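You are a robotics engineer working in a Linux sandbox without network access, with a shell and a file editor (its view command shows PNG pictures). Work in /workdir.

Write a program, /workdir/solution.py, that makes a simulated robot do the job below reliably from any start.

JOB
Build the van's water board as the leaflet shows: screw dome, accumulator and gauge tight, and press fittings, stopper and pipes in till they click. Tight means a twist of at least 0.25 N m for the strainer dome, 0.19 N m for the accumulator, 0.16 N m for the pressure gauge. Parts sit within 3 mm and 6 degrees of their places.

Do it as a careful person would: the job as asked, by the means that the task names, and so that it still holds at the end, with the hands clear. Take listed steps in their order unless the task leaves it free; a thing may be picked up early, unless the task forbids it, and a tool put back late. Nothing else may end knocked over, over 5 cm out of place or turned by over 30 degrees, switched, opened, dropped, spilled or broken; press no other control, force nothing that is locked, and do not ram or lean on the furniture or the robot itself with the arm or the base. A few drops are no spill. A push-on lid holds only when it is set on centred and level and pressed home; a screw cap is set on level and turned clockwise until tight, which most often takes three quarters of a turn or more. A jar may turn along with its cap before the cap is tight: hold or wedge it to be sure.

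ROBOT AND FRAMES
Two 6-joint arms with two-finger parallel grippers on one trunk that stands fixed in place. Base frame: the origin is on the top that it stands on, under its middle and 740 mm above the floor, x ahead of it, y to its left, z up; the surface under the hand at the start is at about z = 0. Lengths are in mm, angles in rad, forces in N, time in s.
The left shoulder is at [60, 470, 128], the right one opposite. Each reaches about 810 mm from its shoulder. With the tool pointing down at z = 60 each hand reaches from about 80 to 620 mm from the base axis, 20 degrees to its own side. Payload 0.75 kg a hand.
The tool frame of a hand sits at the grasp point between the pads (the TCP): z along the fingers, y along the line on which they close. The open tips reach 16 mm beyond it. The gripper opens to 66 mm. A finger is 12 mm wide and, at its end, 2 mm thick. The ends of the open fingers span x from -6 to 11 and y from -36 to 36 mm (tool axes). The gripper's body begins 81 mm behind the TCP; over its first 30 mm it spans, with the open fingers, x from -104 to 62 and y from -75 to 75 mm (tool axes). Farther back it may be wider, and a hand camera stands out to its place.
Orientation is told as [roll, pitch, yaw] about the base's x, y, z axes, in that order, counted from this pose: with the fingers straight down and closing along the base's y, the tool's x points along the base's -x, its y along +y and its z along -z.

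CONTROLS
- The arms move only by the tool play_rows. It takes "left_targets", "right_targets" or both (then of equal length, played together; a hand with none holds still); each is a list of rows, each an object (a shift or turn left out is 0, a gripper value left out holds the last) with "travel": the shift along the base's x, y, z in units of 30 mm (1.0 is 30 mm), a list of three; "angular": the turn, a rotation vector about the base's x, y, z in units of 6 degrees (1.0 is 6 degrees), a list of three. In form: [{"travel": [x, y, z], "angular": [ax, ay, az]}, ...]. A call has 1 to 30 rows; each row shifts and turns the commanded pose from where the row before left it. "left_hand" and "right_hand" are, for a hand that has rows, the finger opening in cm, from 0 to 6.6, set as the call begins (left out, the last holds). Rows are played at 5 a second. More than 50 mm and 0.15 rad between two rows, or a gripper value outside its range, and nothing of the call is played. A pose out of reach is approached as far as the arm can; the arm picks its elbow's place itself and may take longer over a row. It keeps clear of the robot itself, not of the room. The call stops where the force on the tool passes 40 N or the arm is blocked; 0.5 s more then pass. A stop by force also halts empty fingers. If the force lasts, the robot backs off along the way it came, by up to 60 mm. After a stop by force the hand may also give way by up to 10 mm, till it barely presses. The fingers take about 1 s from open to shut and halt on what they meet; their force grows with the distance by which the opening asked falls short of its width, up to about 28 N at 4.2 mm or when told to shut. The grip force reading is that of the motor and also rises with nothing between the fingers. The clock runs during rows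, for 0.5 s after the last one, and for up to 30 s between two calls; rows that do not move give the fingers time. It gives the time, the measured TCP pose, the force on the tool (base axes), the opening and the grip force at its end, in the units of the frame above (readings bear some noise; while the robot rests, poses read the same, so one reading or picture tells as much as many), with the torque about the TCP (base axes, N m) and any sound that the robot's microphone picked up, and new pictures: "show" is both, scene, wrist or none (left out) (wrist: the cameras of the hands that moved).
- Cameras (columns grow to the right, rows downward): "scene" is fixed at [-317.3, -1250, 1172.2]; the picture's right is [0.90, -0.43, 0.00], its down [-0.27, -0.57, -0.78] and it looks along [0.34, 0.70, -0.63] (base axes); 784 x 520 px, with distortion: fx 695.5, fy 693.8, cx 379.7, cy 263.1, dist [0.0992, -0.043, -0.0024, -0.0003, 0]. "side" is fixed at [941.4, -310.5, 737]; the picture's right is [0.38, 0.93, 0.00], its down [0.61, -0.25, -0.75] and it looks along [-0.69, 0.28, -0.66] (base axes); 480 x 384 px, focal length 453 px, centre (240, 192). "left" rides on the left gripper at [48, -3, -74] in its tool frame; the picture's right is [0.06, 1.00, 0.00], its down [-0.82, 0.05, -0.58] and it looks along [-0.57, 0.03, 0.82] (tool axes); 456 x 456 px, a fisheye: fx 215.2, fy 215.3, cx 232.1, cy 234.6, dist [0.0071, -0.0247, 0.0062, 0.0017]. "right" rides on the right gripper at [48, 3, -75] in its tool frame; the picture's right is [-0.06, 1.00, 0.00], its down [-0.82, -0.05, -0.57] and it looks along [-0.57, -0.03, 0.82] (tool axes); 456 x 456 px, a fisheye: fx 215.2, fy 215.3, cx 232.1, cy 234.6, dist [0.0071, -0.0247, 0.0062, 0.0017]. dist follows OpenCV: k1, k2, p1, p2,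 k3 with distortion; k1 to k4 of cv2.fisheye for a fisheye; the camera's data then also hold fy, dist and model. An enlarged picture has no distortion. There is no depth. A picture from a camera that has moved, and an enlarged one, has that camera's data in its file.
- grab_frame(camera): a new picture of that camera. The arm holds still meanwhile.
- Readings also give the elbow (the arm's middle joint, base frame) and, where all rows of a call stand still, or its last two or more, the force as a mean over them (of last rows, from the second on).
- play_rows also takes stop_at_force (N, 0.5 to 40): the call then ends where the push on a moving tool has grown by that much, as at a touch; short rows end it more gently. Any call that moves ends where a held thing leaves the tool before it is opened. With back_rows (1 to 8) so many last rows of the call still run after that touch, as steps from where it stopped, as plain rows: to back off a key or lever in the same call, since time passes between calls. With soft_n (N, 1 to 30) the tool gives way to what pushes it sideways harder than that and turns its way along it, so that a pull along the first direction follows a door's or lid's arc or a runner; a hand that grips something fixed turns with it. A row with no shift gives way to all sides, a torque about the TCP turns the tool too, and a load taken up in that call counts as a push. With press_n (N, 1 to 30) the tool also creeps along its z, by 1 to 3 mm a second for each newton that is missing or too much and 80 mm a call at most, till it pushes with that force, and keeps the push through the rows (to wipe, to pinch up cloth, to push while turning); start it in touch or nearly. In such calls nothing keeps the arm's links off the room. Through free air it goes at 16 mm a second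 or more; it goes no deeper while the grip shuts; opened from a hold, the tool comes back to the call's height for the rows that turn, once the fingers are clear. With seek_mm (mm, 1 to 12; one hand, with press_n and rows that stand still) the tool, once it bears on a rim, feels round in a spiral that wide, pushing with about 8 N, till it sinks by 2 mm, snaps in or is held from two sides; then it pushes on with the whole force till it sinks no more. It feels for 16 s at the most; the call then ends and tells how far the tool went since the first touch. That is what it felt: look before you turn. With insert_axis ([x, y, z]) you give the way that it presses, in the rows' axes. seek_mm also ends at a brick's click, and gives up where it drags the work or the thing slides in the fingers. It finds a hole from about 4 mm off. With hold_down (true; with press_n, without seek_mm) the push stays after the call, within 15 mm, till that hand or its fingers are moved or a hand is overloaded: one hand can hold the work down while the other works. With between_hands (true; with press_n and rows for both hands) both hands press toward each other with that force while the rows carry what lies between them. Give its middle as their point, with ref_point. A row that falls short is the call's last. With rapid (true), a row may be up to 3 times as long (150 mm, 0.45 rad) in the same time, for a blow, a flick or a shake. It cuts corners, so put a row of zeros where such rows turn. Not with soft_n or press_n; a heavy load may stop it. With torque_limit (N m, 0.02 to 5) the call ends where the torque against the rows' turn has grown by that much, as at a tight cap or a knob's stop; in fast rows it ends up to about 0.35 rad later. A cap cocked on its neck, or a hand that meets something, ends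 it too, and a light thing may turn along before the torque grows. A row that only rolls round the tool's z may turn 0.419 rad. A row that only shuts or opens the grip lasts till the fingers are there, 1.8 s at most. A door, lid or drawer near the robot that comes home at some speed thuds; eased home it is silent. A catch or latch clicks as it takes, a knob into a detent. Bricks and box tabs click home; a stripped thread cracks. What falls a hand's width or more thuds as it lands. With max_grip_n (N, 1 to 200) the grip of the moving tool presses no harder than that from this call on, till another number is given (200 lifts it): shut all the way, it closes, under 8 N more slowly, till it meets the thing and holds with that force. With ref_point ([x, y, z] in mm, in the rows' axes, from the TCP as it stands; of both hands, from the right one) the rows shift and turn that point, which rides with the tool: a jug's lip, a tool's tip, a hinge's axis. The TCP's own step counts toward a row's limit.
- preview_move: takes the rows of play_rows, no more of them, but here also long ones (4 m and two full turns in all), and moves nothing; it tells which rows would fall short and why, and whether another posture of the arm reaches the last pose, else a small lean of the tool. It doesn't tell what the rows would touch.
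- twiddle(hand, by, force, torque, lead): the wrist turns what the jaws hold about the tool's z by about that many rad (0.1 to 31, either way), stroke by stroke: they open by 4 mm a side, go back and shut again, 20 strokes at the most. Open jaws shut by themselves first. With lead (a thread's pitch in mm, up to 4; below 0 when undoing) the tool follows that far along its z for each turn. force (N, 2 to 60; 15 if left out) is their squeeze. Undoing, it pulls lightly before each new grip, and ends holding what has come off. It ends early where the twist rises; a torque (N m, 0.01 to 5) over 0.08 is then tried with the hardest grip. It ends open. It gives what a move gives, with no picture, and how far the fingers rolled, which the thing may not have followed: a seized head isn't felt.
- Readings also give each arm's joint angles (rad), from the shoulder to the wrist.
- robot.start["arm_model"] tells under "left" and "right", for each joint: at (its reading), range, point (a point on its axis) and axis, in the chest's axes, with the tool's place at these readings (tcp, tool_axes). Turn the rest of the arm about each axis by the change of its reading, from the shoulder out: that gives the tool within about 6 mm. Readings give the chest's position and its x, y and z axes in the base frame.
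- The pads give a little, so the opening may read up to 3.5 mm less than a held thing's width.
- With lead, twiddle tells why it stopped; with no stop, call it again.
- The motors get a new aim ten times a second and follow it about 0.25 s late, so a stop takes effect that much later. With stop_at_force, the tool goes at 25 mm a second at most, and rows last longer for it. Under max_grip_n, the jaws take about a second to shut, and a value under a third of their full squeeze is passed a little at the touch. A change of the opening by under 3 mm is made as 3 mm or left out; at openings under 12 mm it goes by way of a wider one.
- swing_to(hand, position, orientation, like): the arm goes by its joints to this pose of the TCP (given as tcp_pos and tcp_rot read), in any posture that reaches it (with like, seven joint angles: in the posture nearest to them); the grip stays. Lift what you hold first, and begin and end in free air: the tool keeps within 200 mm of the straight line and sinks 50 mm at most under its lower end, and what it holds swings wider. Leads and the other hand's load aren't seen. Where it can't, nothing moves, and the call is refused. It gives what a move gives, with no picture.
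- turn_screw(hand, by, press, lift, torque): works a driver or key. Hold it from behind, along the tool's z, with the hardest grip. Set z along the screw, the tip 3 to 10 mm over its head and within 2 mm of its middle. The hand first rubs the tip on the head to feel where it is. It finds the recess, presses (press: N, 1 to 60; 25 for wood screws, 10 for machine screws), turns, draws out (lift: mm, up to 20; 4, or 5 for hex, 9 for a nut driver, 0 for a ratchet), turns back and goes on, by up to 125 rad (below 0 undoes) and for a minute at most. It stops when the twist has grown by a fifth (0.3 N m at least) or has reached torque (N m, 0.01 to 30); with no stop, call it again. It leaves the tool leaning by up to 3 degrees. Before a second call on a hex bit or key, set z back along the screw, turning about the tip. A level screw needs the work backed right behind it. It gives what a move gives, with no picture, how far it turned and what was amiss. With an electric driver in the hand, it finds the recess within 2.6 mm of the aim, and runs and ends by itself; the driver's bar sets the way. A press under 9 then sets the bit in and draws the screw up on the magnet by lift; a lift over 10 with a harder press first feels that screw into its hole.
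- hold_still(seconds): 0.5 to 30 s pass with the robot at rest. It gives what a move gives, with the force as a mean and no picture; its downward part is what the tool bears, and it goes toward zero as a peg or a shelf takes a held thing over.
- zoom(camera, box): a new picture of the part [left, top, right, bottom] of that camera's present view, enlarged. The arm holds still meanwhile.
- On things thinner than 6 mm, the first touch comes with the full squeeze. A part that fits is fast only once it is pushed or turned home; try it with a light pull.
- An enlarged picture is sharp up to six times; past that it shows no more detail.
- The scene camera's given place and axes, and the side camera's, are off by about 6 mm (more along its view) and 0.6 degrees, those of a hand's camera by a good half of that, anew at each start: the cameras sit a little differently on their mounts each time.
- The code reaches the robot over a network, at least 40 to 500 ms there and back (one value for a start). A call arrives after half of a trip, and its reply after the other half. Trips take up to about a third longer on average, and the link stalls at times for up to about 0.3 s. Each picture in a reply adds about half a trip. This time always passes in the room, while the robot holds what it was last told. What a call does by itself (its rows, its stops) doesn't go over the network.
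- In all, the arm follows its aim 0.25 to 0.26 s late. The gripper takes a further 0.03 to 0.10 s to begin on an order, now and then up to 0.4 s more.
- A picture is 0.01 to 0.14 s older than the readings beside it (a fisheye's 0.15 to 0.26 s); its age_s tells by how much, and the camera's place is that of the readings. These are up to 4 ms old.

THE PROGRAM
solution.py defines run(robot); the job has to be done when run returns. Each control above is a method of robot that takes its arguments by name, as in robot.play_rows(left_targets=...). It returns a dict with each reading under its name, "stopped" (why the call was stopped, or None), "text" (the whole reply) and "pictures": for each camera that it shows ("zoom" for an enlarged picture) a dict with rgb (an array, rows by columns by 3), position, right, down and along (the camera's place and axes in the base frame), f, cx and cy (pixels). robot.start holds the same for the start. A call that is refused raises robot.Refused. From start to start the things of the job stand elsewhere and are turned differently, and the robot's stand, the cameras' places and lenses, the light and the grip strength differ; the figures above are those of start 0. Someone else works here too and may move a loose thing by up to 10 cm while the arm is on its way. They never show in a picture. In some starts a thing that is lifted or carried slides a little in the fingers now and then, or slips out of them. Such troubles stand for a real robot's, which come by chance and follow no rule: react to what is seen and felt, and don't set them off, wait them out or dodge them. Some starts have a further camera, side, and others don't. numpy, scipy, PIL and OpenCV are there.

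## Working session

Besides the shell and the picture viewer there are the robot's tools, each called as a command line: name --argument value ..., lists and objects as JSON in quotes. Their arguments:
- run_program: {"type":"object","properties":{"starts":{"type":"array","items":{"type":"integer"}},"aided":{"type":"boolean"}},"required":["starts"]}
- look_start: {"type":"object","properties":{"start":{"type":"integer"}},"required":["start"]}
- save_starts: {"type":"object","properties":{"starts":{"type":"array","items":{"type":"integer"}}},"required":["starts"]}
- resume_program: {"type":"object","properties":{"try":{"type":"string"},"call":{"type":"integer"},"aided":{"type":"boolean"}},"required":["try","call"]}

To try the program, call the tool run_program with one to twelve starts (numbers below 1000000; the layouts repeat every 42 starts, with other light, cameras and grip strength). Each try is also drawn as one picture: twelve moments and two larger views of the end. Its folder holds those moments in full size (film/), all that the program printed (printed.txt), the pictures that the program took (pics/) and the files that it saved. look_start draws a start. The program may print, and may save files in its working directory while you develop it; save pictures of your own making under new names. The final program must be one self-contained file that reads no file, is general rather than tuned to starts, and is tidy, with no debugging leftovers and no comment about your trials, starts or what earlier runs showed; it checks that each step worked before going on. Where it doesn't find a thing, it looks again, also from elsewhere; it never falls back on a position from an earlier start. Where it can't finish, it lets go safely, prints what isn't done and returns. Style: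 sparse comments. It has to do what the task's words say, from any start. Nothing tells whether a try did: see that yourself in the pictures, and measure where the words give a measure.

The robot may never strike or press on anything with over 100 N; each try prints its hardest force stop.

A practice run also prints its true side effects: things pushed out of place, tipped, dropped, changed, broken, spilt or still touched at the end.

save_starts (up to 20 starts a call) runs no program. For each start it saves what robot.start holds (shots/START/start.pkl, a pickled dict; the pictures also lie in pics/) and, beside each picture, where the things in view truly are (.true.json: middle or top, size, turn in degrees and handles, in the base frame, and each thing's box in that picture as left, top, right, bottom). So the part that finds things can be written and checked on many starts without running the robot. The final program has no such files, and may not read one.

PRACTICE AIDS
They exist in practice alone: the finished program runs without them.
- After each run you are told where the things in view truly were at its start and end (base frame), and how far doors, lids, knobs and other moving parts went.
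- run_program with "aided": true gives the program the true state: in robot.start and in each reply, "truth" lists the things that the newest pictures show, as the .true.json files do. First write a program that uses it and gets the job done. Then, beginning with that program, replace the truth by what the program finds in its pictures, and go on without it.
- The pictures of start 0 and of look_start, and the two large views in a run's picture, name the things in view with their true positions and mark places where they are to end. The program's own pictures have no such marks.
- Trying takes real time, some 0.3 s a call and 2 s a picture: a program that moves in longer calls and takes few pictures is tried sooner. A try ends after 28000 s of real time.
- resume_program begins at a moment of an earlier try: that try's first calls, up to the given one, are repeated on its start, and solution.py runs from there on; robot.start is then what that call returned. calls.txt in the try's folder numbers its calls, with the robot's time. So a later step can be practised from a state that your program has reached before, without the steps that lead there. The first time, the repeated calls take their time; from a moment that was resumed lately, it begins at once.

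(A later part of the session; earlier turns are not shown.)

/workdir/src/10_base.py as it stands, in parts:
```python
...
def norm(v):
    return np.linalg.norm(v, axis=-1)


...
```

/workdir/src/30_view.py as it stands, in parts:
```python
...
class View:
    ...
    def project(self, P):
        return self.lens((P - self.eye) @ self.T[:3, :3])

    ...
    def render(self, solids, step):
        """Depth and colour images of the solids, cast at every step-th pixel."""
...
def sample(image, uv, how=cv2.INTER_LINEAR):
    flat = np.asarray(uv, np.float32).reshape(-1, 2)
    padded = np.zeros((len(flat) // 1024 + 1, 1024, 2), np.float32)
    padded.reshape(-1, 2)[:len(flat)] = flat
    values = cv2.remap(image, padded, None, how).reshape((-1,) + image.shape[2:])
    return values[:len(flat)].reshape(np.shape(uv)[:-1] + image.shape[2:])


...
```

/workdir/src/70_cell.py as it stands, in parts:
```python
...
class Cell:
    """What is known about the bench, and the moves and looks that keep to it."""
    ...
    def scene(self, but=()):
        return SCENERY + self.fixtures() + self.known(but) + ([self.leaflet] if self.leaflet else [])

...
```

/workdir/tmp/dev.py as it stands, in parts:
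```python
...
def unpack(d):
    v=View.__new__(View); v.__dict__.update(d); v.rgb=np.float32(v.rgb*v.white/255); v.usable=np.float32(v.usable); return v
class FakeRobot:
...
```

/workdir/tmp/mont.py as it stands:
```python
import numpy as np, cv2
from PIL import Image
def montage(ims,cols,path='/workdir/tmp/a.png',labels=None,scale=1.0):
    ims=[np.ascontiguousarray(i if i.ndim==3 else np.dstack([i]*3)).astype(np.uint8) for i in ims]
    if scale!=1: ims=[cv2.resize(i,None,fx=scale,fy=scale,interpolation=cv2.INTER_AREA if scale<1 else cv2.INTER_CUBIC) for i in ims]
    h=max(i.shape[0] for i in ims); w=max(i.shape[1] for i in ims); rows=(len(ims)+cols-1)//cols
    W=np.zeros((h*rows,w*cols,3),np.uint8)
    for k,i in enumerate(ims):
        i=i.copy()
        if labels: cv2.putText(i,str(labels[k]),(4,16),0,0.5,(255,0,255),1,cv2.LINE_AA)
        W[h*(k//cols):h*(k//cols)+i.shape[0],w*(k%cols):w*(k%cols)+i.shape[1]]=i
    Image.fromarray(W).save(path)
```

View /workdir/tmp/a.png

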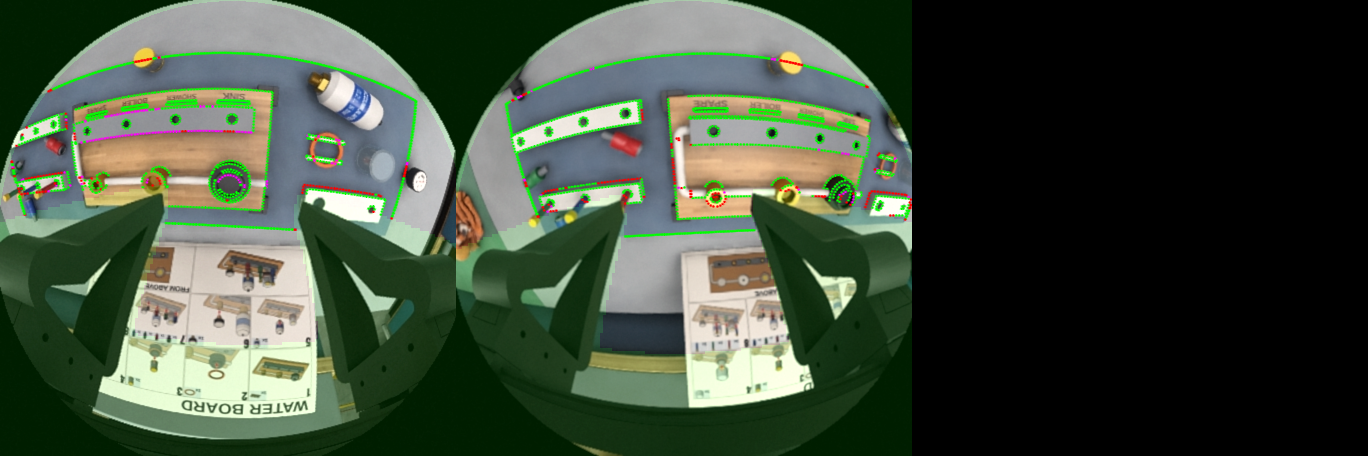

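run_program --starts '[0,8,11,12,16,17,19,25,32,33,38,39]'

```text
start 0: the program ran to its end; ended at 48 s after 26 calls; force stops 0; side effects: none; picture: runs/011_start0/film.png
truly, at the start (base frame, mm): dome seal middle [325.0, 230.0, 19.0], turned -90.0 degrees; strainer screen middle [199.0, -32.0, 31.0], turned 141.0 degrees; strainer dome middle [327.0, 314.0, 34.0], turned -34.0 degrees; accumulator middle [241.0, 249.0, 36.0], turned -14.0 degrees; pressure gauge middle [336.0, 420.0, 23.0], turned -108.0 degrees; check fitting middle [441.0, -384.0, 21.0], turned -84.0 degrees; pipe tail middle [380.0, -320.0, 49.0], turned -90.0 degrees; check fitting middle [331.0, -408.0, 21.0], turned -161.0 degrees; pipe tail middle [380.0, -390.0, 49.0], turned -90.0 degrees; check fitting middle [304.0, -247.0, 21.0], turned 148.0 degrees; pipe tail middle [380.0, -250.0, 49.0], turned -90.0 degrees; port stopper middle [180.0, -413.0, 13.0], turned 103.0 degrees; manifold plate middle [340.0, -20.0, 36.0], turned -90.0 degrees; water kit board middle [330.0, -20.0, 15.0], turned -90.0 degrees; water board leaflet middle [607.0, 32.0, 133.0], turned -89.0 degrees
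truly, at the end (base frame, mm): dome seal middle [325.0, 230.0, 19.0], turned -90.0 degrees; strainer screen middle [199.0, -32.0, 31.0], turned 141.0 degrees; strainer dome middle [327.0, 314.0, 34.0], turned -34.0 degrees; accumulator middle [241.0, 249.0, 36.0], turned -14.0 degrees; pressure gauge middle [336.0, 420.0, 23.0], turned -108.0 degrees; check fitting middle [441.0, -384.0, 21.0], turned -84.0 degrees; pipe tail middle [380.0, -320.0, 49.0], turned -90.0 degrees; check fitting middle [331.0, -408.0, 21.0], turned -161.0 degrees; pipe tail middle [380.0, -390.0, 49.0], turned -90.0 degrees; check fitting middle [304.0, -247.0, 21.0], turned 148.0 degrees; pipe tail middle [380.0, -250.0, 49.0], turned -90.0 degrees; port stopper middle [180.0, -413.0, 13.0], turned 103.0 degrees; manifold plate middle [340.0, -20.0, 36.0], turned -90.0 degrees; water kit board middle [330.0, -20.0, 15.0], turned -90.0 degrees; water board leaflet middle [607.0, 32.0, 133.0], turned -89.0 degrees
truly, parts that move: label printer cover turns from 0 (shut) to 110 (open) degrees: -0 at the start, -0 to -0 on the way, -0 at the end
[84, 87, 90, 90, 87, 89, 86, 81, 88, 81, 79, 73, 86, 87, 89] 47.6

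start 8: the program ran to its end; ended at 48 s after 26 calls; force stops 0; side effects: none; picture: runs/011_start8/film.png
truly, at the start (base frame, mm): dome seal middle [348.0, 229.0, 36.0], turned -87.0 degrees; strainer screen middle [245.0, 195.0, 31.0], turned -170.0 degrees; strainer dome middle [419.0, 407.0, 34.0], turned 152.0 degrees; accumulator middle [597.0, 254.0, 27.0], turned 174.0 degrees; pressure gauge middle [365.0, 230.0, 28.0], turned 1.0 degrees; check fitting middle [138.0, -168.0, 12.0], turned 1.0 degrees; pipe tail middle [380.0, -320.0, 49.0], turned -90.0 degrees; check fitting middle [211.0, -299.0, 21.0], turned 46.0 degrees; pipe tail middle [380.0, -390.0, 49.0], turned -90.0 degrees; check fitting middle [440.0, -339.0, 21.0], turned 1.0 degrees; pipe tail middle [380.0, -250.0, 49.0], turned -90.0 degrees; port stopper middle [171.0, -49.0, 11.0], turned 164.0 degrees; manifold plate middle [340.0, -20.0, 36.0], turned -90.0 degrees; water kit board middle [330.0, -20.0, 15.0], turned -90.0 degrees; water board leaflet middle [591.0, -41.0, 133.0], turned -90.0 degrees
truly, at the end (base frame, mm): dome seal middle [348.0, 229.0, 36.0], turned -87.0 degrees; strainer screen middle [245.0, 195.0, 31.0], turned -170.0 degrees; strainer dome middle [419.0, 407.0, 34.0], turned 152.0 degrees; accumulator middle [597.0, 254.0, 27.0], turned 174.0 degrees; pressure gauge middle [365.0, 230.0, 28.0], turned 1.0 degrees; check fitting middle [138.0, -168.0, 12.0], turned 1.0 degrees; pipe tail middle [380.0, -320.0, 49.0], turned -90.0 degrees; check fitting middle [211.0, -299.0, 21.0], turned 46.0 degrees; pipe tail middle [380.0, -390.0, 49.0], turned -90.0 degrees; check fitting middle [440.0, -339.0, 21.0], turned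 1.0 degrees; pipe tail middle [380.0, -250.0, 49.0], turned -90.0 degrees; port stopper middle [171.0, -49.0, 11.0], turned 164.0 degrees; manifold plate middle [340.0, -20.0, 36.0], turned -90.0 degrees; water kit board middle [330.0, -20.0, 15.0], turned -90.0 degrees; water board leaflet middle [591.0, -41.0, 133.0], turned -90.0 degrees
[84, 85, 81, 92, 88, 89, 87, 77, 86, 93, 87, 83, 91, 86, 89] 47.4

start 11: the program ran to its end; ended at 49 s after 26 calls; force stops 0; side effects: none; picture: runs/011_start11/film.png
truly, at the start (base frame, mm): dome seal middle [325.0, 230.0, 19.0], turned -90.0 degrees; strainer screen middle [208.0, 251.0, 31.0], turned -70.0 degrees; strainer dome middle [299.0, 362.0, 34.0], turned 19.0 degrees; accumulator middle [406.0, 522.0, 27.0], turned -66.0 degrees; pressure gauge middle [160.0, 333.0, 21.0], turned -90.0 degrees; check fitting middle [171.0, -167.0, 13.0], turned -117.0 degrees; pipe tail middle [380.0, -320.0, 49.0], turned -90.0 degrees; check fitting middle [234.0, -281.0, 21.0], turned -9.0 degrees; pipe tail middle [380.0, -390.0, 49.0], turned -90.0 degrees; check fitting middle [420.0, -392.0, 21.0], turned 148.0 degrees; pipe tail middle [380.0, -250.0, 49.0], turned -90.0 degrees; port stopper middle [334.0, -370.0, 20.0], turned 56.0 degrees; manifold plate middle [340.0, -20.0, 36.0], turned -90.0 degrees; water kit board middle [330.0, -20.0, 15.0], turned -90.0 degrees; water board leaflet middle [594.0, -39.0, 133.0], turned -88.0 degrees
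truly, at the end (base frame, mm): dome seal middle [325.0, 230.0, 19.0], turned -90.0 degrees; strainer screen middle [208.0, 251.0, 31.0], turned -70.0 degrees; strainer dome middle [299.0, 362.0, 34.0], turned 19.0 degrees; accumulator middle [406.0, 522.0, 27.0], turned -66.0 degrees; pressure gauge middle [160.0, 333.0, 21.0], turned -90.0 degrees; check fitting middle [171.0, -167.0, 13.0], turned -117.0 degrees; pipe tail middle [380.0, -320.0, 49.0], turned -90.0 degrees; check fitting middle [234.0, -281.0, 21.0], turned -9.0 degrees; pipe tail middle [380.0, -390.0, 49.0], turned -90.0 degrees; check fitting middle [420.0, -392.0, 21.0], turned 148.0 degrees; pipe tail middle [380.0, -250.0, 49.0], turned -90.0 degrees; port stopper middle [334.0, -370.0, 20.0], turned 56.0 degrees; manifold plate middle [340.0, -20.0, 36.0], turned -90.0 degrees; water kit board middle [330.0, -20.0, 15.0], turned -90.0 degrees; water board leaflet middle [594.0, -39.0, 133.0], turned -88.0 degrees
truly, parts that move: label printer cover turns from 0 (shut) to 110 (open) degrees: -0 at the start, -0 to -0 on the way, -0 at the end
[82, 88, 92, 90, 86, 89, 77, 76, 82, 92, 83, 74, 90, 88, 90] 48.6

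start 12: the program ran to its end; ended at 47 s after 26 calls; force stops 0; side effects: none; picture: runs/011_start12/film.png
truly, at the start (base frame, mm): dome seal middle [325.0, 180.0, 19.0], turned -90.0 degrees; strainer screen middle [163.0, 115.0, 15.0], turned -88.0 degrees; strainer dome middle [176.0, 226.0, 31.0], turned -61.0 degrees; accumulator middle [495.0, 145.0, 29.0], turned -9.0 degrees; pressure gauge middle [211.0, 322.0, 32.0], turned -39.0 degrees; check fitting middle [314.0, -345.0, 21.0], turned -23.0 degrees; pipe tail middle [380.0, -370.0, 49.0], turned -90.0 degrees; check fitting middle [326.0, -440.0, 21.0], turned 59.0 degrees; pipe tail middle [380.0, -440.0, 49.0], turned -90.0 degrees; check fitting middle [356.0, -485.0, 21.0], turned -66.0 degrees; pipe tail middle [380.0, -300.0, 49.0], turned -90.0 degrees; port stopper middle [446.0, -321.0, 20.0], turned -80.0 degrees; manifold plate middle [340.0, -70.0, 36.0], turned -90.0 degrees; water kit board middle [330.0, -70.0, 15.0], turned -90.0 degrees; water board leaflet middle [607.0, -71.0, 133.0], turned -91.0 degrees
truly, at the end (base frame, mm): dome seal middle [325.0, 180.0, 19.0], turned -90.0 degrees; strainer screen middle [163.0, 115.0, 15.0], turned -88.0 degrees; strainer dome middle [176.0, 226.0, 31.0], turned -61.0 degrees; accumulator middle [495.0, 145.0, 29.0], turned -9.0 degrees; pressure gauge middle [211.0, 322.0, 32.0], turned -39.0 degrees; check fitting middle [314.0, -345.0, 21.0], turned -23.0 degrees; pipe tail middle [380.0, -370.0, 49.0], turned -90.0 degrees; check fitting middle [326.0, -440.0, 21.0], turned 59.0 degrees; pipe tail middle [380.0, -440.0, 49.0], turned -90.0 degrees; check fitting middle [356.0, -485.0, 21.0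], turned -66.0 degrees; pipe tail middle [380.0, -300.0, 49.0], turned -90.0 degrees; port stopper middle [446.0, -321.0, 20.0], turned -80.0 degrees; manifold plate middle [340.0, -70.0, 36.0], turned -90.0 degrees; water kit board middle [330.0, -70.0, 15.0], turned -90.0 degrees; water board leaflet middle [607.0, -71.0, 133.0], turned -91.0 degrees
[84, 87, 67, 86, 88, 82, 80, 76, 66, 76, 79, 79, 90, 85, 88] 47.0

start 16: the program ran to its end; ended at 47 s after 26 calls; force stops 0; side effects: none; picture: runs/011_start16/film.png
truly, at the start (base frame, mm): dome seal middle [325.0, 230.0, 19.0], turned -90.0 degrees; strainer screen middle [349.0, 308.0, 31.0], turned 120.0 degrees; strainer dome middle [418.0, 421.0, 32.0], turned 123.0 degrees; accumulator middle [109.0, 56.0, 27.0], turned 176.0 degrees; pressure gauge middle [220.0, 219.0, 32.0], turned 153.0 degrees; check fitting middle [301.0, -385.0, 21.0], turned 158.0 degrees; pipe tail middle [380.0, -320.0, 49.0], turned -90.0 degrees; check fitting middle [487.0, -361.0, 14.0], turned 106.0 degrees; pipe tail middle [380.0, -390.0, 49.0], turned -90.0 degrees; check fitting middle [158.0, -213.0, 12.0], turned -169.0 degrees; pipe tail middle [380.0, -250.0, 49.0], turned -90.0 degrees; port stopper middle [210.0, -466.0, 18.0], turned -97.0 degrees; manifold plate middle [340.0, -20.0, 36.0], turned -90.0 degrees; water kit board middle [330.0, -20.0, 15.0], turned -90.0 degrees; water board leaflet middle [596.0, -25.0, 133.0], turned -91.0 degrees
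truly, at the end (base frame, mm): dome seal middle [325.0, 230.0, 19.0], turned -90.0 degrees; strainer screen middle [349.0, 308.0, 31.0], turned 120.0 degrees; strainer dome middle [418.0, 421.0, 32.0], turned 123.0 degrees; accumulator middle [109.0, 56.0, 27.0], turned 176.0 degrees; pressure gauge middle [220.0, 219.0, 32.0], turned 153.0 degrees; check fitting middle [301.0, -385.0, 21.0], turned 158.0 degrees; pipe tail middle [380.0, -320.0, 49.0], turned -90.0 degrees; check fitting middle [487.0, -361.0, 14.0], turned 106.0 degrees; pipe tail middle [380.0, -390.0, 49.0], turned -90.0 degrees; check fitting middle [158.0, -213.0, 12.0], turned -169.0 degrees; pipe tail middle [380.0, -250.0, 49.0], turned -90.0 degrees; port stopper middle [210.0, -466.0, 18.0], turned -97.0 degrees; manifold plate middle [340.0, -20.0, 36.0], turned -90.0 degrees; water kit board middle [330.0, -20.0, 15.0], turned -90.0 degrees; water board leaflet middle [596.0, -25.0, 133.0], turned -91.0 degrees
[83, 86, 82, 91, 89, 92, 87, 84, 89, 82, 80, 78, 91, 90, 90] 46.4

start 17: the program ran to its end; ended at 53 s after 26 calls; force stops 0; side effects: none; picture: runs/011_start17/film.png
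truly, at the start (base frame, mm): dome seal middle [325.0, 280.0, 19.0], turned -90.0 degrees; strainer screen middle [208.0, 313.0, 31.0], turned 6.0 degrees; strainer dome middle [222.0, 418.0, 34.0], turned 35.0 degrees; accumulator middle [65.0, 119.0, 28.0], turned -20.0 degrees; pressure gauge middle [360.0, 393.0, 32.0], turned 93.0 degrees; check fitting middle [204.0, -235.0, 21.0], turned 107.0 degrees; pipe tail middle [380.0, -270.0, 49.0], turned -90.0 degrees; check fitting middle [200.0, -178.0, 21.0], turned -174.0 degrees; pipe tail middle [380.0, -340.0, 49.0], turned -90.0 degrees; check fitting middle [221.0, -103.0, 21.0], turned -45.0 degrees; pipe tail middle [380.0, -200.0, 49.0], turned -90.0 degrees; port stopper middle [289.0, -407.0, 14.0], turned -53.0 degrees; manifold plate middle [340.0, 30.0, 36.0], turned -90.0 degrees; water kit board middle [330.0, 30.0, 15.0], turned -90.0 degrees; water board leaflet middle [590.0, 97.0, 133.0], turned -92.0 degrees
truly, at the end (base frame, mm): dome seal middle [325.0, 280.0, 19.0], turned -90.0 degrees; strainer screen middle [208.0, 313.0, 31.0], turned 6.0 degrees; strainer dome middle [222.0, 418.0, 34.0], turned 35.0 degrees; accumulator middle [65.0, 119.0, 28.0], turned -20.0 degrees; pressure gauge middle [360.0, 393.0, 32.0], turned 93.0 degrees; check fitting middle [204.0, -235.0, 21.0], turned 107.0 degrees; pipe tail middle [380.0, -270.0, 49.0], turned -90.0 degrees; check fitting middle [200.0, -178.0, 21.0], turned -174.0 degrees; pipe tail middle [380.0, -340.0, 49.0], turned -90.0 degrees; check fitting middle [221.0, -103.0, 21.0], turned -45.0 degrees; pipe tail middle [380.0, -200.0, 49.0], turned -90.0 degrees; port stopper middle [289.0, -407.0, 14.0], turned -53.0 degrees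; manifold plate middle [340.0, 30.0, 36.0], turned -90.0 degrees; water kit board middle [330.0, 30.0, 15.0], turned -90.0 degrees; water board leaflet middle [590.0, 97.0, 133.0], turned -92.0 degrees
truly, parts that move: label printer cover turns from 0 (shut) to 110 (open) degrees: -0 at the start, -0 to -0 on the way, -0 at the end
[85, 81, 86, 86, 85, 87, 88, 69, 82, 80, 85, 82, 86, 85, 89] 52.5

start 19: the program ran to its end; ended at 49 s after 26 calls; force stops 0; side effects: none; picture: runs/011_start19/film.png
truly, at the start (base frame, mm): dome seal middle [325.0, 230.0, 19.0], turned -90.0 degrees; strainer screen middle [218.0, -50.0, 31.0], turned 84.0 degrees; strainer dome middle [236.0, 286.0, 34.0], turned -91.0 degrees; accumulator middle [599.0, 390.0, 27.0], turned -166.0 degrees; pressure gauge middle [220.0, 371.0, 32.0], turned -130.0 degrees; check fitting middle [480.0, -268.0, 17.0], turned 36.0 degrees; pipe tail middle [380.0, -320.0, 49.0], turned -90.0 degrees; check fitting middle [130.0, -310.0, 12.0], turned 4.0 degrees; pipe tail middle [380.0, -390.0, 49.0], turned -90.0 degrees; check fitting middle [447.0, -435.0, 21.0], turned 162.0 degrees; pipe tail middle [380.0, -250.0, 49.0], turned -90.0 degrees; port stopper middle [339.0, -301.0, 20.0], turned -145.0 degrees; manifold plate middle [340.0, -20.0, 36.0], turned -90.0 degrees; water kit board middle [330.0, -20.0, 15.0], turned -90.0 degrees; water board leaflet middle [588.0, -13.0, 133.0], turned -89.0 degrees
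truly, at the end (base frame, mm): dome seal middle [325.0, 230.0, 19.0], turned -90.0 degrees; strainer screen middle [218.0, -50.0, 31.0], turned 84.0 degrees; strainer dome middle [236.0, 286.0, 34.0], turned -91.0 degrees; accumulator middle [599.0, 390.0, 27.0], turned -166.0 degrees; pressure gauge middle [220.0, 371.0, 32.0], turned -130.0 degrees; check fitting middle [480.0, -268.0, 17.0], turned 36.0 degrees; pipe tail middle [380.0, -320.0, 49.0], turned -90.0 degrees; check fitting middle [130.0, -310.0, 12.0], turned 4.0 degrees; pipe tail middle [380.0, -390.0, 49.0], turned -90.0 degrees; check fitting middle [447.0, -435.0, 21.0], turned 162.0 degrees; pipe tail middle [380.0, -250.0, 49.0], turned -90.0 degrees; port stopper middle [339.0, -301.0, 20.0], turned -145.0 degrees; manifold plate middle [340.0, -20.0, 36.0], turned -90.0 degrees; water kit board middle [330.0, -20.0, 15.0], turned -90.0 degrees; water board leaflet middle [588.0, -13.0, 133.0], turned -89.0 degrees
truly, parts that move: label printer cover turns from 0 (shut) to 110 (open) degrees: -0 at the start, -0 to -0 on the way, -0 at the end
[85, 89, 75, 90, 85, 93, 86, 78, 89, 91, 84, 81, 89, 86, 90] 48.6

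start 25: the program ran to its end; ended at 52 s after 26 calls; force stops 0; side effects: none; picture: runs/011_start25/film.png
truly, at the start (base frame, mm): dome seal middle [325.0, 230.0, 19.0], turned -90.0 degrees; strainer screen middle [322.0, 387.0, 31.0], turned -156.0 degrees; strainer dome middle [179.0, 166.0, 32.0], turned 65.0 degrees; accumulator middle [512.0, 523.0, 27.0], turned -123.0 degrees; pressure gauge middle [254.0, 243.0, 32.0], turned -69.0 degrees; check fitting middle [459.0, -323.0, 21.0], turned 39.0 degrees; pipe tail middle [380.0, -320.0, 49.0], turned -90.0 degrees; check fitting middle [216.0, 32.0, 21.0], turned -123.0 degrees; pipe tail middle [380.0, -390.0, 49.0], turned -90.0 degrees; check fitting middle [311.0, -377.0, 21.0], turned 122.0 degrees; pipe tail middle [380.0, -250.0, 49.0], turned -90.0 degrees; port stopper middle [227.0, -388.0, 20.0], turned 113.0 degrees; manifold plate middle [340.0, -20.0, 36.0], turned -90.0 degrees; water kit board middle [330.0, -20.0, 15.0], turned -90.0 degrees; water board leaflet middle [613.0, 79.0, 133.0], turned -90.0 degrees
truly, at the end (base frame, mm): dome seal middle [325.0, 230.0, 19.0], turned -90.0 degrees; strainer screen middle [322.0, 387.0, 31.0], turned -156.0 degrees; strainer dome middle [179.0, 166.0, 32.0], turned 65.0 degrees; accumulator middle [512.0, 523.0, 27.0], turned -123.0 degrees; pressure gauge middle [254.0, 243.0, 32.0], turned -69.0 degrees; check fitting middle [459.0, -323.0, 21.0], turned 39.0 degrees; pipe tail middle [380.0, -320.0, 49.0], turned -90.0 degrees; check fitting middle [216.0, 32.0, 21.0], turned -123.0 degrees; pipe tail middle [380.0, -390.0, 49.0], turned -90.0 degrees; check fitting middle [311.0, -377.0, 21.0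], turned 122.0 degrees; pipe tail middle [380.0, -250.0, 49.0], turned -90.0 degrees; port stopper middle [227.0, -388.0, 20.0], turned 113.0 degrees; manifold plate middle [340.0, -20.0, 36.0], turned -90.0 degrees; water kit board middle [330.0, -20.0, 15.0], turned -90.0 degrees; water board leaflet middle [613.0, 79.0, 133.0], turned -90.0 degrees
truly, parts that move: label printer cover turns from 0 (shut) to 110 (open) degrees: -0 at the start, -0 to -0 on the way, -0 at the end
[85, 92, 81, 92, 86, 89, 87, 85, 83, 90, 83, 85, 91, 87, 91] 52.0

start 32: the program ran to its end; ended at 47 s after 26 calls; force stops 0; side effects: none; picture: runs/011_start32/film.png
truly, at the start (base frame, mm): dome seal middle [325.0, 230.0, 19.0], turned -90.0 degrees; strainer screen middle [157.0, -47.0, 15.0], turned -91.0 degrees; strainer dome middle [203.0, 144.0, 34.0], turned -174.0 degrees; accumulator middle [611.0, 166.0, 27.0], turned 170.0 degrees; pressure gauge middle [299.0, 180.0, 32.0], turned -81.0 degrees; check fitting middle [427.0, -306.0, 21.0], turned -42.0 degrees; pipe tail middle [380.0, -320.0, 49.0], turned -90.0 degrees; check fitting middle [220.0, 52.0, 21.0], turned -116.0 degrees; pipe tail middle [380.0, -390.0, 49.0], turned -90.0 degrees; check fitting middle [365.0, -472.0, 13.0], turned -159.0 degrees; pipe tail middle [380.0, -250.0, 49.0], turned -90.0 degrees; port stopper middle [224.0, -234.0, 20.0], turned -57.0 degrees; manifold plate middle [340.0, -20.0, 36.0], turned -90.0 degrees; water kit board middle [330.0, -20.0, 15.0], turned -90.0 degrees; water board leaflet middle [600.0, -118.0, 133.0], turned -93.0 degrees
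truly, at the end (base frame, mm): dome seal middle [325.0, 230.0, 19.0], turned -90.0 degrees; strainer screen middle [157.0, -47.0, 15.0], turned -91.0 degrees; strainer dome middle [203.0, 144.0, 34.0], turned -174.0 degrees; accumulator middle [611.0, 166.0, 27.0], turned 170.0 degrees; pressure gauge middle [299.0, 180.0, 32.0], turned -81.0 degrees; check fitting middle [427.0, -306.0, 21.0], turned -42.0 degrees; pipe tail middle [380.0, -320.0, 49.0], turned -90.0 degrees; check fitting middle [220.0, 52.0, 21.0], turned -116.0 degrees; pipe tail middle [380.0, -390.0, 49.0], turned -90.0 degrees; check fitting middle [365.0, -472.0, 13.0], turned -159.0 degrees; pipe tail middle [380.0, -250.0, 49.0], turned -90.0 degrees; port stopper middle [224.0, -234.0, 20.0], turned -57.0 degrees; manifold plate middle [340.0, -20.0, 36.0], turned -90.0 degrees; water kit board middle [330.0, -20.0, 15.0], turned -90.0 degrees; water board leaflet middle [600.0, -118.0, 133.0], turned -93.0 degrees
truly, parts that move: label printer cover turns from 0 (shut) to 110 (open) degrees: -0 at the start, -0 to -0 on the way, -0 at the end
[79, 85, 82, 89, 86, 89, 89, 75, 83, 86, 85, 82, 90, 88, 88] 46.7

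start 33: the program ran to its end; ended at 61 s after 26 calls; force stops 0; side effects: none; picture: runs/011_start33/film.png
truly, at the start (base frame, mm): dome seal middle [325.0, 280.0, 19.0], turned -90.0 degrees; strainer screen middle [256.0, 451.0, 31.0], turned -164.0 degrees; strainer dome middle [358.0, 363.0, 34.0], turned -57.0 degrees; accumulator middle [200.0, 184.0, 37.0], turned 57.0 degrees; pressure gauge middle [526.0, 338.0, 23.0], turned -28.0 degrees; check fitting middle [440.0, -201.0, 21.0], turned 131.0 degrees; pipe tail middle [380.0, -270.0, 49.0], turned -90.0 degrees; check fitting middle [295.0, -376.0, 21.0], turned -165.0 degrees; pipe tail middle [380.0, -340.0, 49.0], turned -90.0 degrees; check fitting middle [321.0, -237.0, 21.0], turned 124.0 degrees; pipe tail middle [380.0, -200.0, 49.0], turned -90.0 degrees; port stopper middle [452.0, -260.0, 20.0], turned -142.0 degrees; manifold plate middle [340.0, 30.0, 36.0], turned -90.0 degrees; water kit board middle [330.0, 30.0, 15.0], turned -90.0 degrees; water board leaflet middle [602.0, 27.0, 133.0], turned -91.0 degrees
truly, at the end (base frame, mm): dome seal middle [325.0, 280.0, 19.0], turned -90.0 degrees; strainer screen middle [256.0, 451.0, 31.0], turned -164.0 degrees; strainer dome middle [358.0, 363.0, 34.0], turned -57.0 degrees; accumulator middle [200.0, 184.0, 37.0], turned 57.0 degrees; pressure gauge middle [526.0, 338.0, 23.0], turned -28.0 degrees; check fitting middle [440.0, -201.0, 21.0], turned 131.0 degrees; pipe tail middle [380.0, -270.0, 49.0], turned -90.0 degrees; check fitting middle [295.0, -376.0, 21.0], turned -165.0 degrees; pipe tail middle [380.0, -340.0, 49.0], turned -90.0 degrees; check fitting middle [321.0, -237.0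, 21.0], turned 124.0 degrees; pipe tail middle [380.0, -200.0, 49.0], turned -90.0 degrees; port stopper middle [452.0, -260.0, 20.0], turned -142.0 degrees; manifold plate middle [340.0, 30.0, 36.0], turned -90.0 degrees; water kit board middle [330.0, 30.0, 15.0], turned -90.0 degrees; water board leaflet middle [602.0, 27.0, 133.0], turned -91.0 degrees
[82, 92, 95, 87, 87, 88, 88, 79, 83, 92, 85, 79, 91, 86, 88] 60.5

start 38: the program ran to its end; ended at 51 s after 26 calls; force stops 0; side effects: none; picture: runs/011_start38/film.png
truly, at the start (base frame, mm): dome seal middle [325.0, 230.0, 19.0], turned -90.0 degrees; strainer screen middle [282.0, 309.0, 31.0], turned -47.0 degrees; strainer dome middle [309.0, 385.0, 34.0], turned -113.0 degrees; accumulator middle [178.0, 64.0, 34.0], turned 123.0 degrees; pressure gauge middle [450.0, 374.0, 32.0], turned -109.0 degrees; check fitting middle [341.0, -272.0, 21.0], turned -33.0 degrees; pipe tail middle [380.0, -320.0, 49.0], turned -90.0 degrees; check fitting middle [191.0, -113.0, 21.0], turned -45.0 degrees; pipe tail middle [380.0, -390.0, 49.0], turned -90.0 degrees; check fitting middle [214.0, -188.0, 21.0], turned -160.0 degrees; pipe tail middle [380.0, -250.0, 49.0], turned -90.0 degrees; port stopper middle [272.0, -461.0, 13.0], turned -56.0 degrees; manifold plate middle [340.0, -20.0, 36.0], turned -90.0 degrees; water kit board middle [330.0, -20.0, 15.0], turned -90.0 degrees; water board leaflet middle [592.0, -17.0, 133.0], turned -90.0 degrees
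truly, at the end (base frame, mm): dome seal middle [325.0, 230.0, 19.0], turned -90.0 degrees; strainer screen middle [282.0, 309.0, 31.0], turned -47.0 degrees; strainer dome middle [309.0, 385.0, 34.0], turned -113.0 degrees; accumulator middle [178.0, 64.0, 34.0], turned 123.0 degrees; pressure gauge middle [450.0, 374.0, 32.0], turned -109.0 degrees; check fitting middle [341.0, -272.0, 21.0], turned -33.0 degrees; pipe tail middle [380.0, -320.0, 49.0], turned -90.0 degrees; check fitting middle [191.0, -113.0, 21.0], turned -45.0 degrees; pipe tail middle [380.0, -390.0, 49.0], turned -90.0 degrees; check fitting middle [214.0, -188.0, 21.0], turned -160.0 degrees; pipe tail middle [380.0, -250.0, 49.0], turned -90.0 degrees; port stopper middle [272.0, -461.0, 13.0], turned -56.0 degrees; manifold plate middle [340.0, -20.0, 36.0], turned -90.0 degrees; water kit board middle [330.0, -20.0, 15.0], turned -90.0 degrees; water board leaflet middle [592.0, -17.0, 133.0], turned -90.0 degrees
[81, 86, 88, 88, 86, 84, 85, 79, 80, 82, 90, 83, 87, 87, 88] 51.1

start 39: the program ran to its end; ended at 47 s after 26 calls; force stops 0; side effects: none; picture: runs/011_start39/film.png
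truly, at the start (base frame, mm): dome seal middle [325.0, 230.0, 19.0], turned -90.0 degrees; strainer screen middle [260.0, 191.0, 31.0], turned -147.0 degrees; strainer dome middle [343.0, 402.0, 34.0], turned -163.0 degrees; accumulator middle [252.0, 422.0, 34.0], turned 34.0 degrees; pressure gauge middle [497.0, 340.0, 16.0], turned 98.0 degrees; check fitting middle [495.0, -277.0, 13.0], turned -129.0 degrees; pipe tail middle [380.0, -320.0, 49.0], turned -90.0 degrees; check fitting middle [449.0, -496.0, 12.0], turned 139.0 degrees; pipe tail middle [380.0, -390.0, 49.0], turned -90.0 degrees; check fitting middle [359.0, -426.0, 21.0], turned 72.0 degrees; pipe tail middle [380.0, -250.0, 49.0], turned -90.0 degrees; port stopper middle [496.0, -407.0, 18.0], turned 20.0 degrees; manifold plate middle [340.0, -20.0, 36.0], turned -90.0 degrees; water kit board middle [330.0, -20.0, 15.0], turned -90.0 degrees; water board leaflet middle [597.0, -22.0, 133.0], turned -90.0 degrees
truly, at the end (base frame, mm): dome seal middle [325.0, 230.0, 19.0], turned -90.0 degrees; strainer screen middle [260.0, 191.0, 31.0], turned -147.0 degrees; strainer dome middle [343.0, 402.0, 34.0], turned -163.0 degrees; accumulator middle [252.0, 422.0, 34.0], turned 34.0 degrees; pressure gauge middle [497.0, 340.0, 16.0], turned 98.0 degrees; check fitting middle [495.0, -277.0, 13.0], turned -129.0 degrees; pipe tail middle [380.0, -320.0, 49.0], turned -90.0 degrees; check fitting middle [449.0, -496.0, 12.0], turned 139.0 degrees; pipe tail middle [380.0, -390.0, 49.0], turned -90.0 degrees; check fitting middle [359.0, -426.0, 21.0], turned 72.0 degrees; pipe tail middle [380.0, -250.0, 49.0], turned -90.0 degrees; port stopper middle [496.0, -407.0, 18.0], turned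 20.0 degrees; manifold plate middle [340.0, -20.0, 36.0], turned -90.0 degrees; water kit board middle [330.0, -20.0, 15.0], turned -90.0 degrees; water board leaflet middle [597.0, -22.0, 133.0], turned -90.0 degrees
[84, 89, 88, 91, 86, 84, 86, 79, 87, 92, 83, 79, 92, 87, 91] 46.7
```

```bash
cd /workdir && cat runs/011_start12/dbg.txt | cut -c1-150 | head -30; cat > src/50_find.py <<'E'
# ---------------------------------------------------------------- finding things

def tone(rgb):
    return np.log(np.asarray(rgb, np.float32) + 25)


def split(tones):
    light = tones.mean(-1)
    return light, norm(tones - light[..., None])


class Evidence:
    """A view compared with the known scene: what is odd in it may be explained by a further thing."""

    def __init__(self, view, scene):
        self.view = view
        depth, colour = view.render(scene, 2)
        valid = view.usable * (depth < 1e4)
        seen = tone(cv2.GaussianBlur(view.rgb, (0, 0), 0.8))
        difference = seen - tone(np.minimum(colour, view.white))
        light, hue = split(difference)
        weight = (valid * np.exp(-(hue / 0.08) ** 2 - (light / 0.25) ** 2))[..., None]
        sums = cv2.GaussianBlur(cv2.resize(np.dstack([weight * difference, weight]), None, fx=0.125, fy=0.125,
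                                           interpolation=cv2.INTER_AREA), (0, 0), 6)
        lighting = cv2.resize(sums[..., :3] / (sums[..., 3:] + 0.02), valid.shape[::-1])
        light, hue = split(difference - lighting)
        odd = np.log1p((light / np.where(light > 0, 0.09, 0.2)) ** 2 + (hue / (0.05 + 0.1 * split(tone(colour))[1])) ** 2)
        odd = cv2.morphologyEx(np.minimum(odd, 3).astype(np.float32), cv2.MORPH_OPEN, np.ones((3, 3)))
        self.seen = np.dstack([seen - lighting, odd])
        self.behind = np.dstack([colour, depth * valid])

    def support(self, points, colours, opacity):
        """How much better these colours fit the picture at these points than the backdrop does, and where they show."""
        uv = self.view.project(points)
        seen, behind = sample(self.seen, uv), sample(self.behind, uv, cv2.INTER_NEAREST)
        shown = behind[..., 3] > norm(points - self.view.eye) - 3
        model = tone(np.minimum(behind[..., :3] + opacity * (colours - behind[..., :3]), self.view.white))
        light, hue = split(seen[..., :3] - model)
        wrong = np.log1p((light / 0.3 / opacity) ** 2 + (hue / (0.08 + 0.3 * split(model)[1])) ** 2)
        return shown * (seen[..., 3] - 0.6 - np.minimum(wrong, 3) * (0.3 + 0.7 * seen[..., 3] / 3)), shown


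E
cat > tmp/t2.py <<'E'
from dev import *
def load(s,run='011'):
    V,E=pickle.load(open(f'/workdir/runs/{run}_start{s}/views.pkl','rb')); c=Cell(FakeRobot(s%42))
    for a,e in zip(c.arms,E): a.errors=e
    return c,[unpack(v) for v in V]
if __name__=='__main__':
    ims=[]
    for s,k in ((12,6),(8,8),(25,5),(39,11)):
        c,V=load(s); t=time.time(); e=Evidence(V[k],c.scene()); print(time.time()-t)
        ims+=[np.clip(V[k].rgb,0,255),e.seen[...,3]*85*(e.behind[...,3]>0)]
    montage(ims,4,scale=.9)
E
python tmp/t2.py
```

```text
left 0.84 [-4.719 69.353 -3.077 -0.004 -0.021 -0.031] [-0.59  72.337 -0.264] 0.62 0.0
right 0.88 [ 2.95  69.087 -2.818 -0.018 -0.005  0.056] [ 2.702 61.995  0.202] 0.42 0.0
right 0.68 [-7.113  1.26   0.361 -0.001  0.     0.001] [ 0.957 71.567 -0.318] 0.26 3.3
    0.68 [-0.004  0.048 -0.059  0.025  0.059 -0.007] 0.02
left 0.87 [ 1.624  0.839  0.952 -0.001  0.005  0.004] [-1.362 72.41   0.293] 0.57 7.5
    0.56 [ 0.01   0.014 -0.042 -0.033  0.052  0.011] 0.01
left 0.89 [ 0.317  0.687 -1.657 -0.001 -0.    -0.001] [-1.388 70.476 -0.924] 0.11 11.0
    0.44 [-0.007 -0.004 -0.016  0.024  0.021 -0.   ] 0.01
left 0.82 [-0.204 -0.784 -0.221  0.     0.005  0.002] [-4.232 69.407 -0.209] 0.09 13.7
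    0.55 [ 0.002  0.016 -0.024 -0.018  0.039 -0.008] 0.02
left 0.81 [-0.641 -0.839  0.023 -0.001  0.    -0.002] [-3.431 68.509 -1.164] 0.09 18.4
    0.53 [-0.     0.057 -0.063  0.013  0.063  0.006] 0.02
left 0.76 [ 1.162 -0.932  0.108 -0.004  0.003  0.002] [-2.096 69.315 -0.909] 0.08 23.1
    0.59 [ 0.01   0.003 -0.032 -0.027  0.049  0.013] 0.02
left 0.67 [-0.482 -0.167  0.59  -0.001 -0.002 -0.001] [-2.548 68.968 -1.941] 0.08 26.4
    0.59 [-0.009 -0.014  0.001  0.008  0.003 -0.012] 0.01
right 0.77 [-0.294  3.373 -1.538 -0.003 -0.003 -0.001] [ 2.475 72.856 -1.089] 0.38 28.6
    0.56 [-0.009  0.01   0.004  0.01   0.01  -0.001] 0.01
right 0.8 [ 2.265 -6.15  -1.974  0.002 -0.    -0.   ] [ 3.409 73.044 -1.342] 0.29 32.4
    0.7 [ 0.003  0.033 -0.045 -0.011  0.062 -0.003] 0.02
right 0.79 [-0.744 -1.995  0.127  0.001 -0.003  0.001] [ 2.039 74.247 -1.747] 0.08 37.3
    0.45 [-0.024  0.029 -0.048  0.023  0.042 -0.014] 0.02
right 0.91 [-0.831 -0.924 -0.017 -0.006 -0.    -0.001] [ 2.865 72.294 -1.023] 0.1 41.7
    0.66 [ 0.004 -0.004  0.018 -0.01   0.005  0.001] 0.01
right 0.86 [-0.286  0.605 -0.003 -0.004  0.002  0.001] [ 2.58  71.795 -0.82 ] 0.11 44.0
    0.87 [ 0.005  0.016 -0.011  0.023  0.015 -0.007] 0.01
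right 0.89 [ 0.026  1.513  0.882 -0.004 -0.002  0.   ] [ 1.909 72.735 -0.568] 0.11 47.0
0.09089326858520508
0.06458926200866699
0.08517098426818848
0.07972407341003418
```

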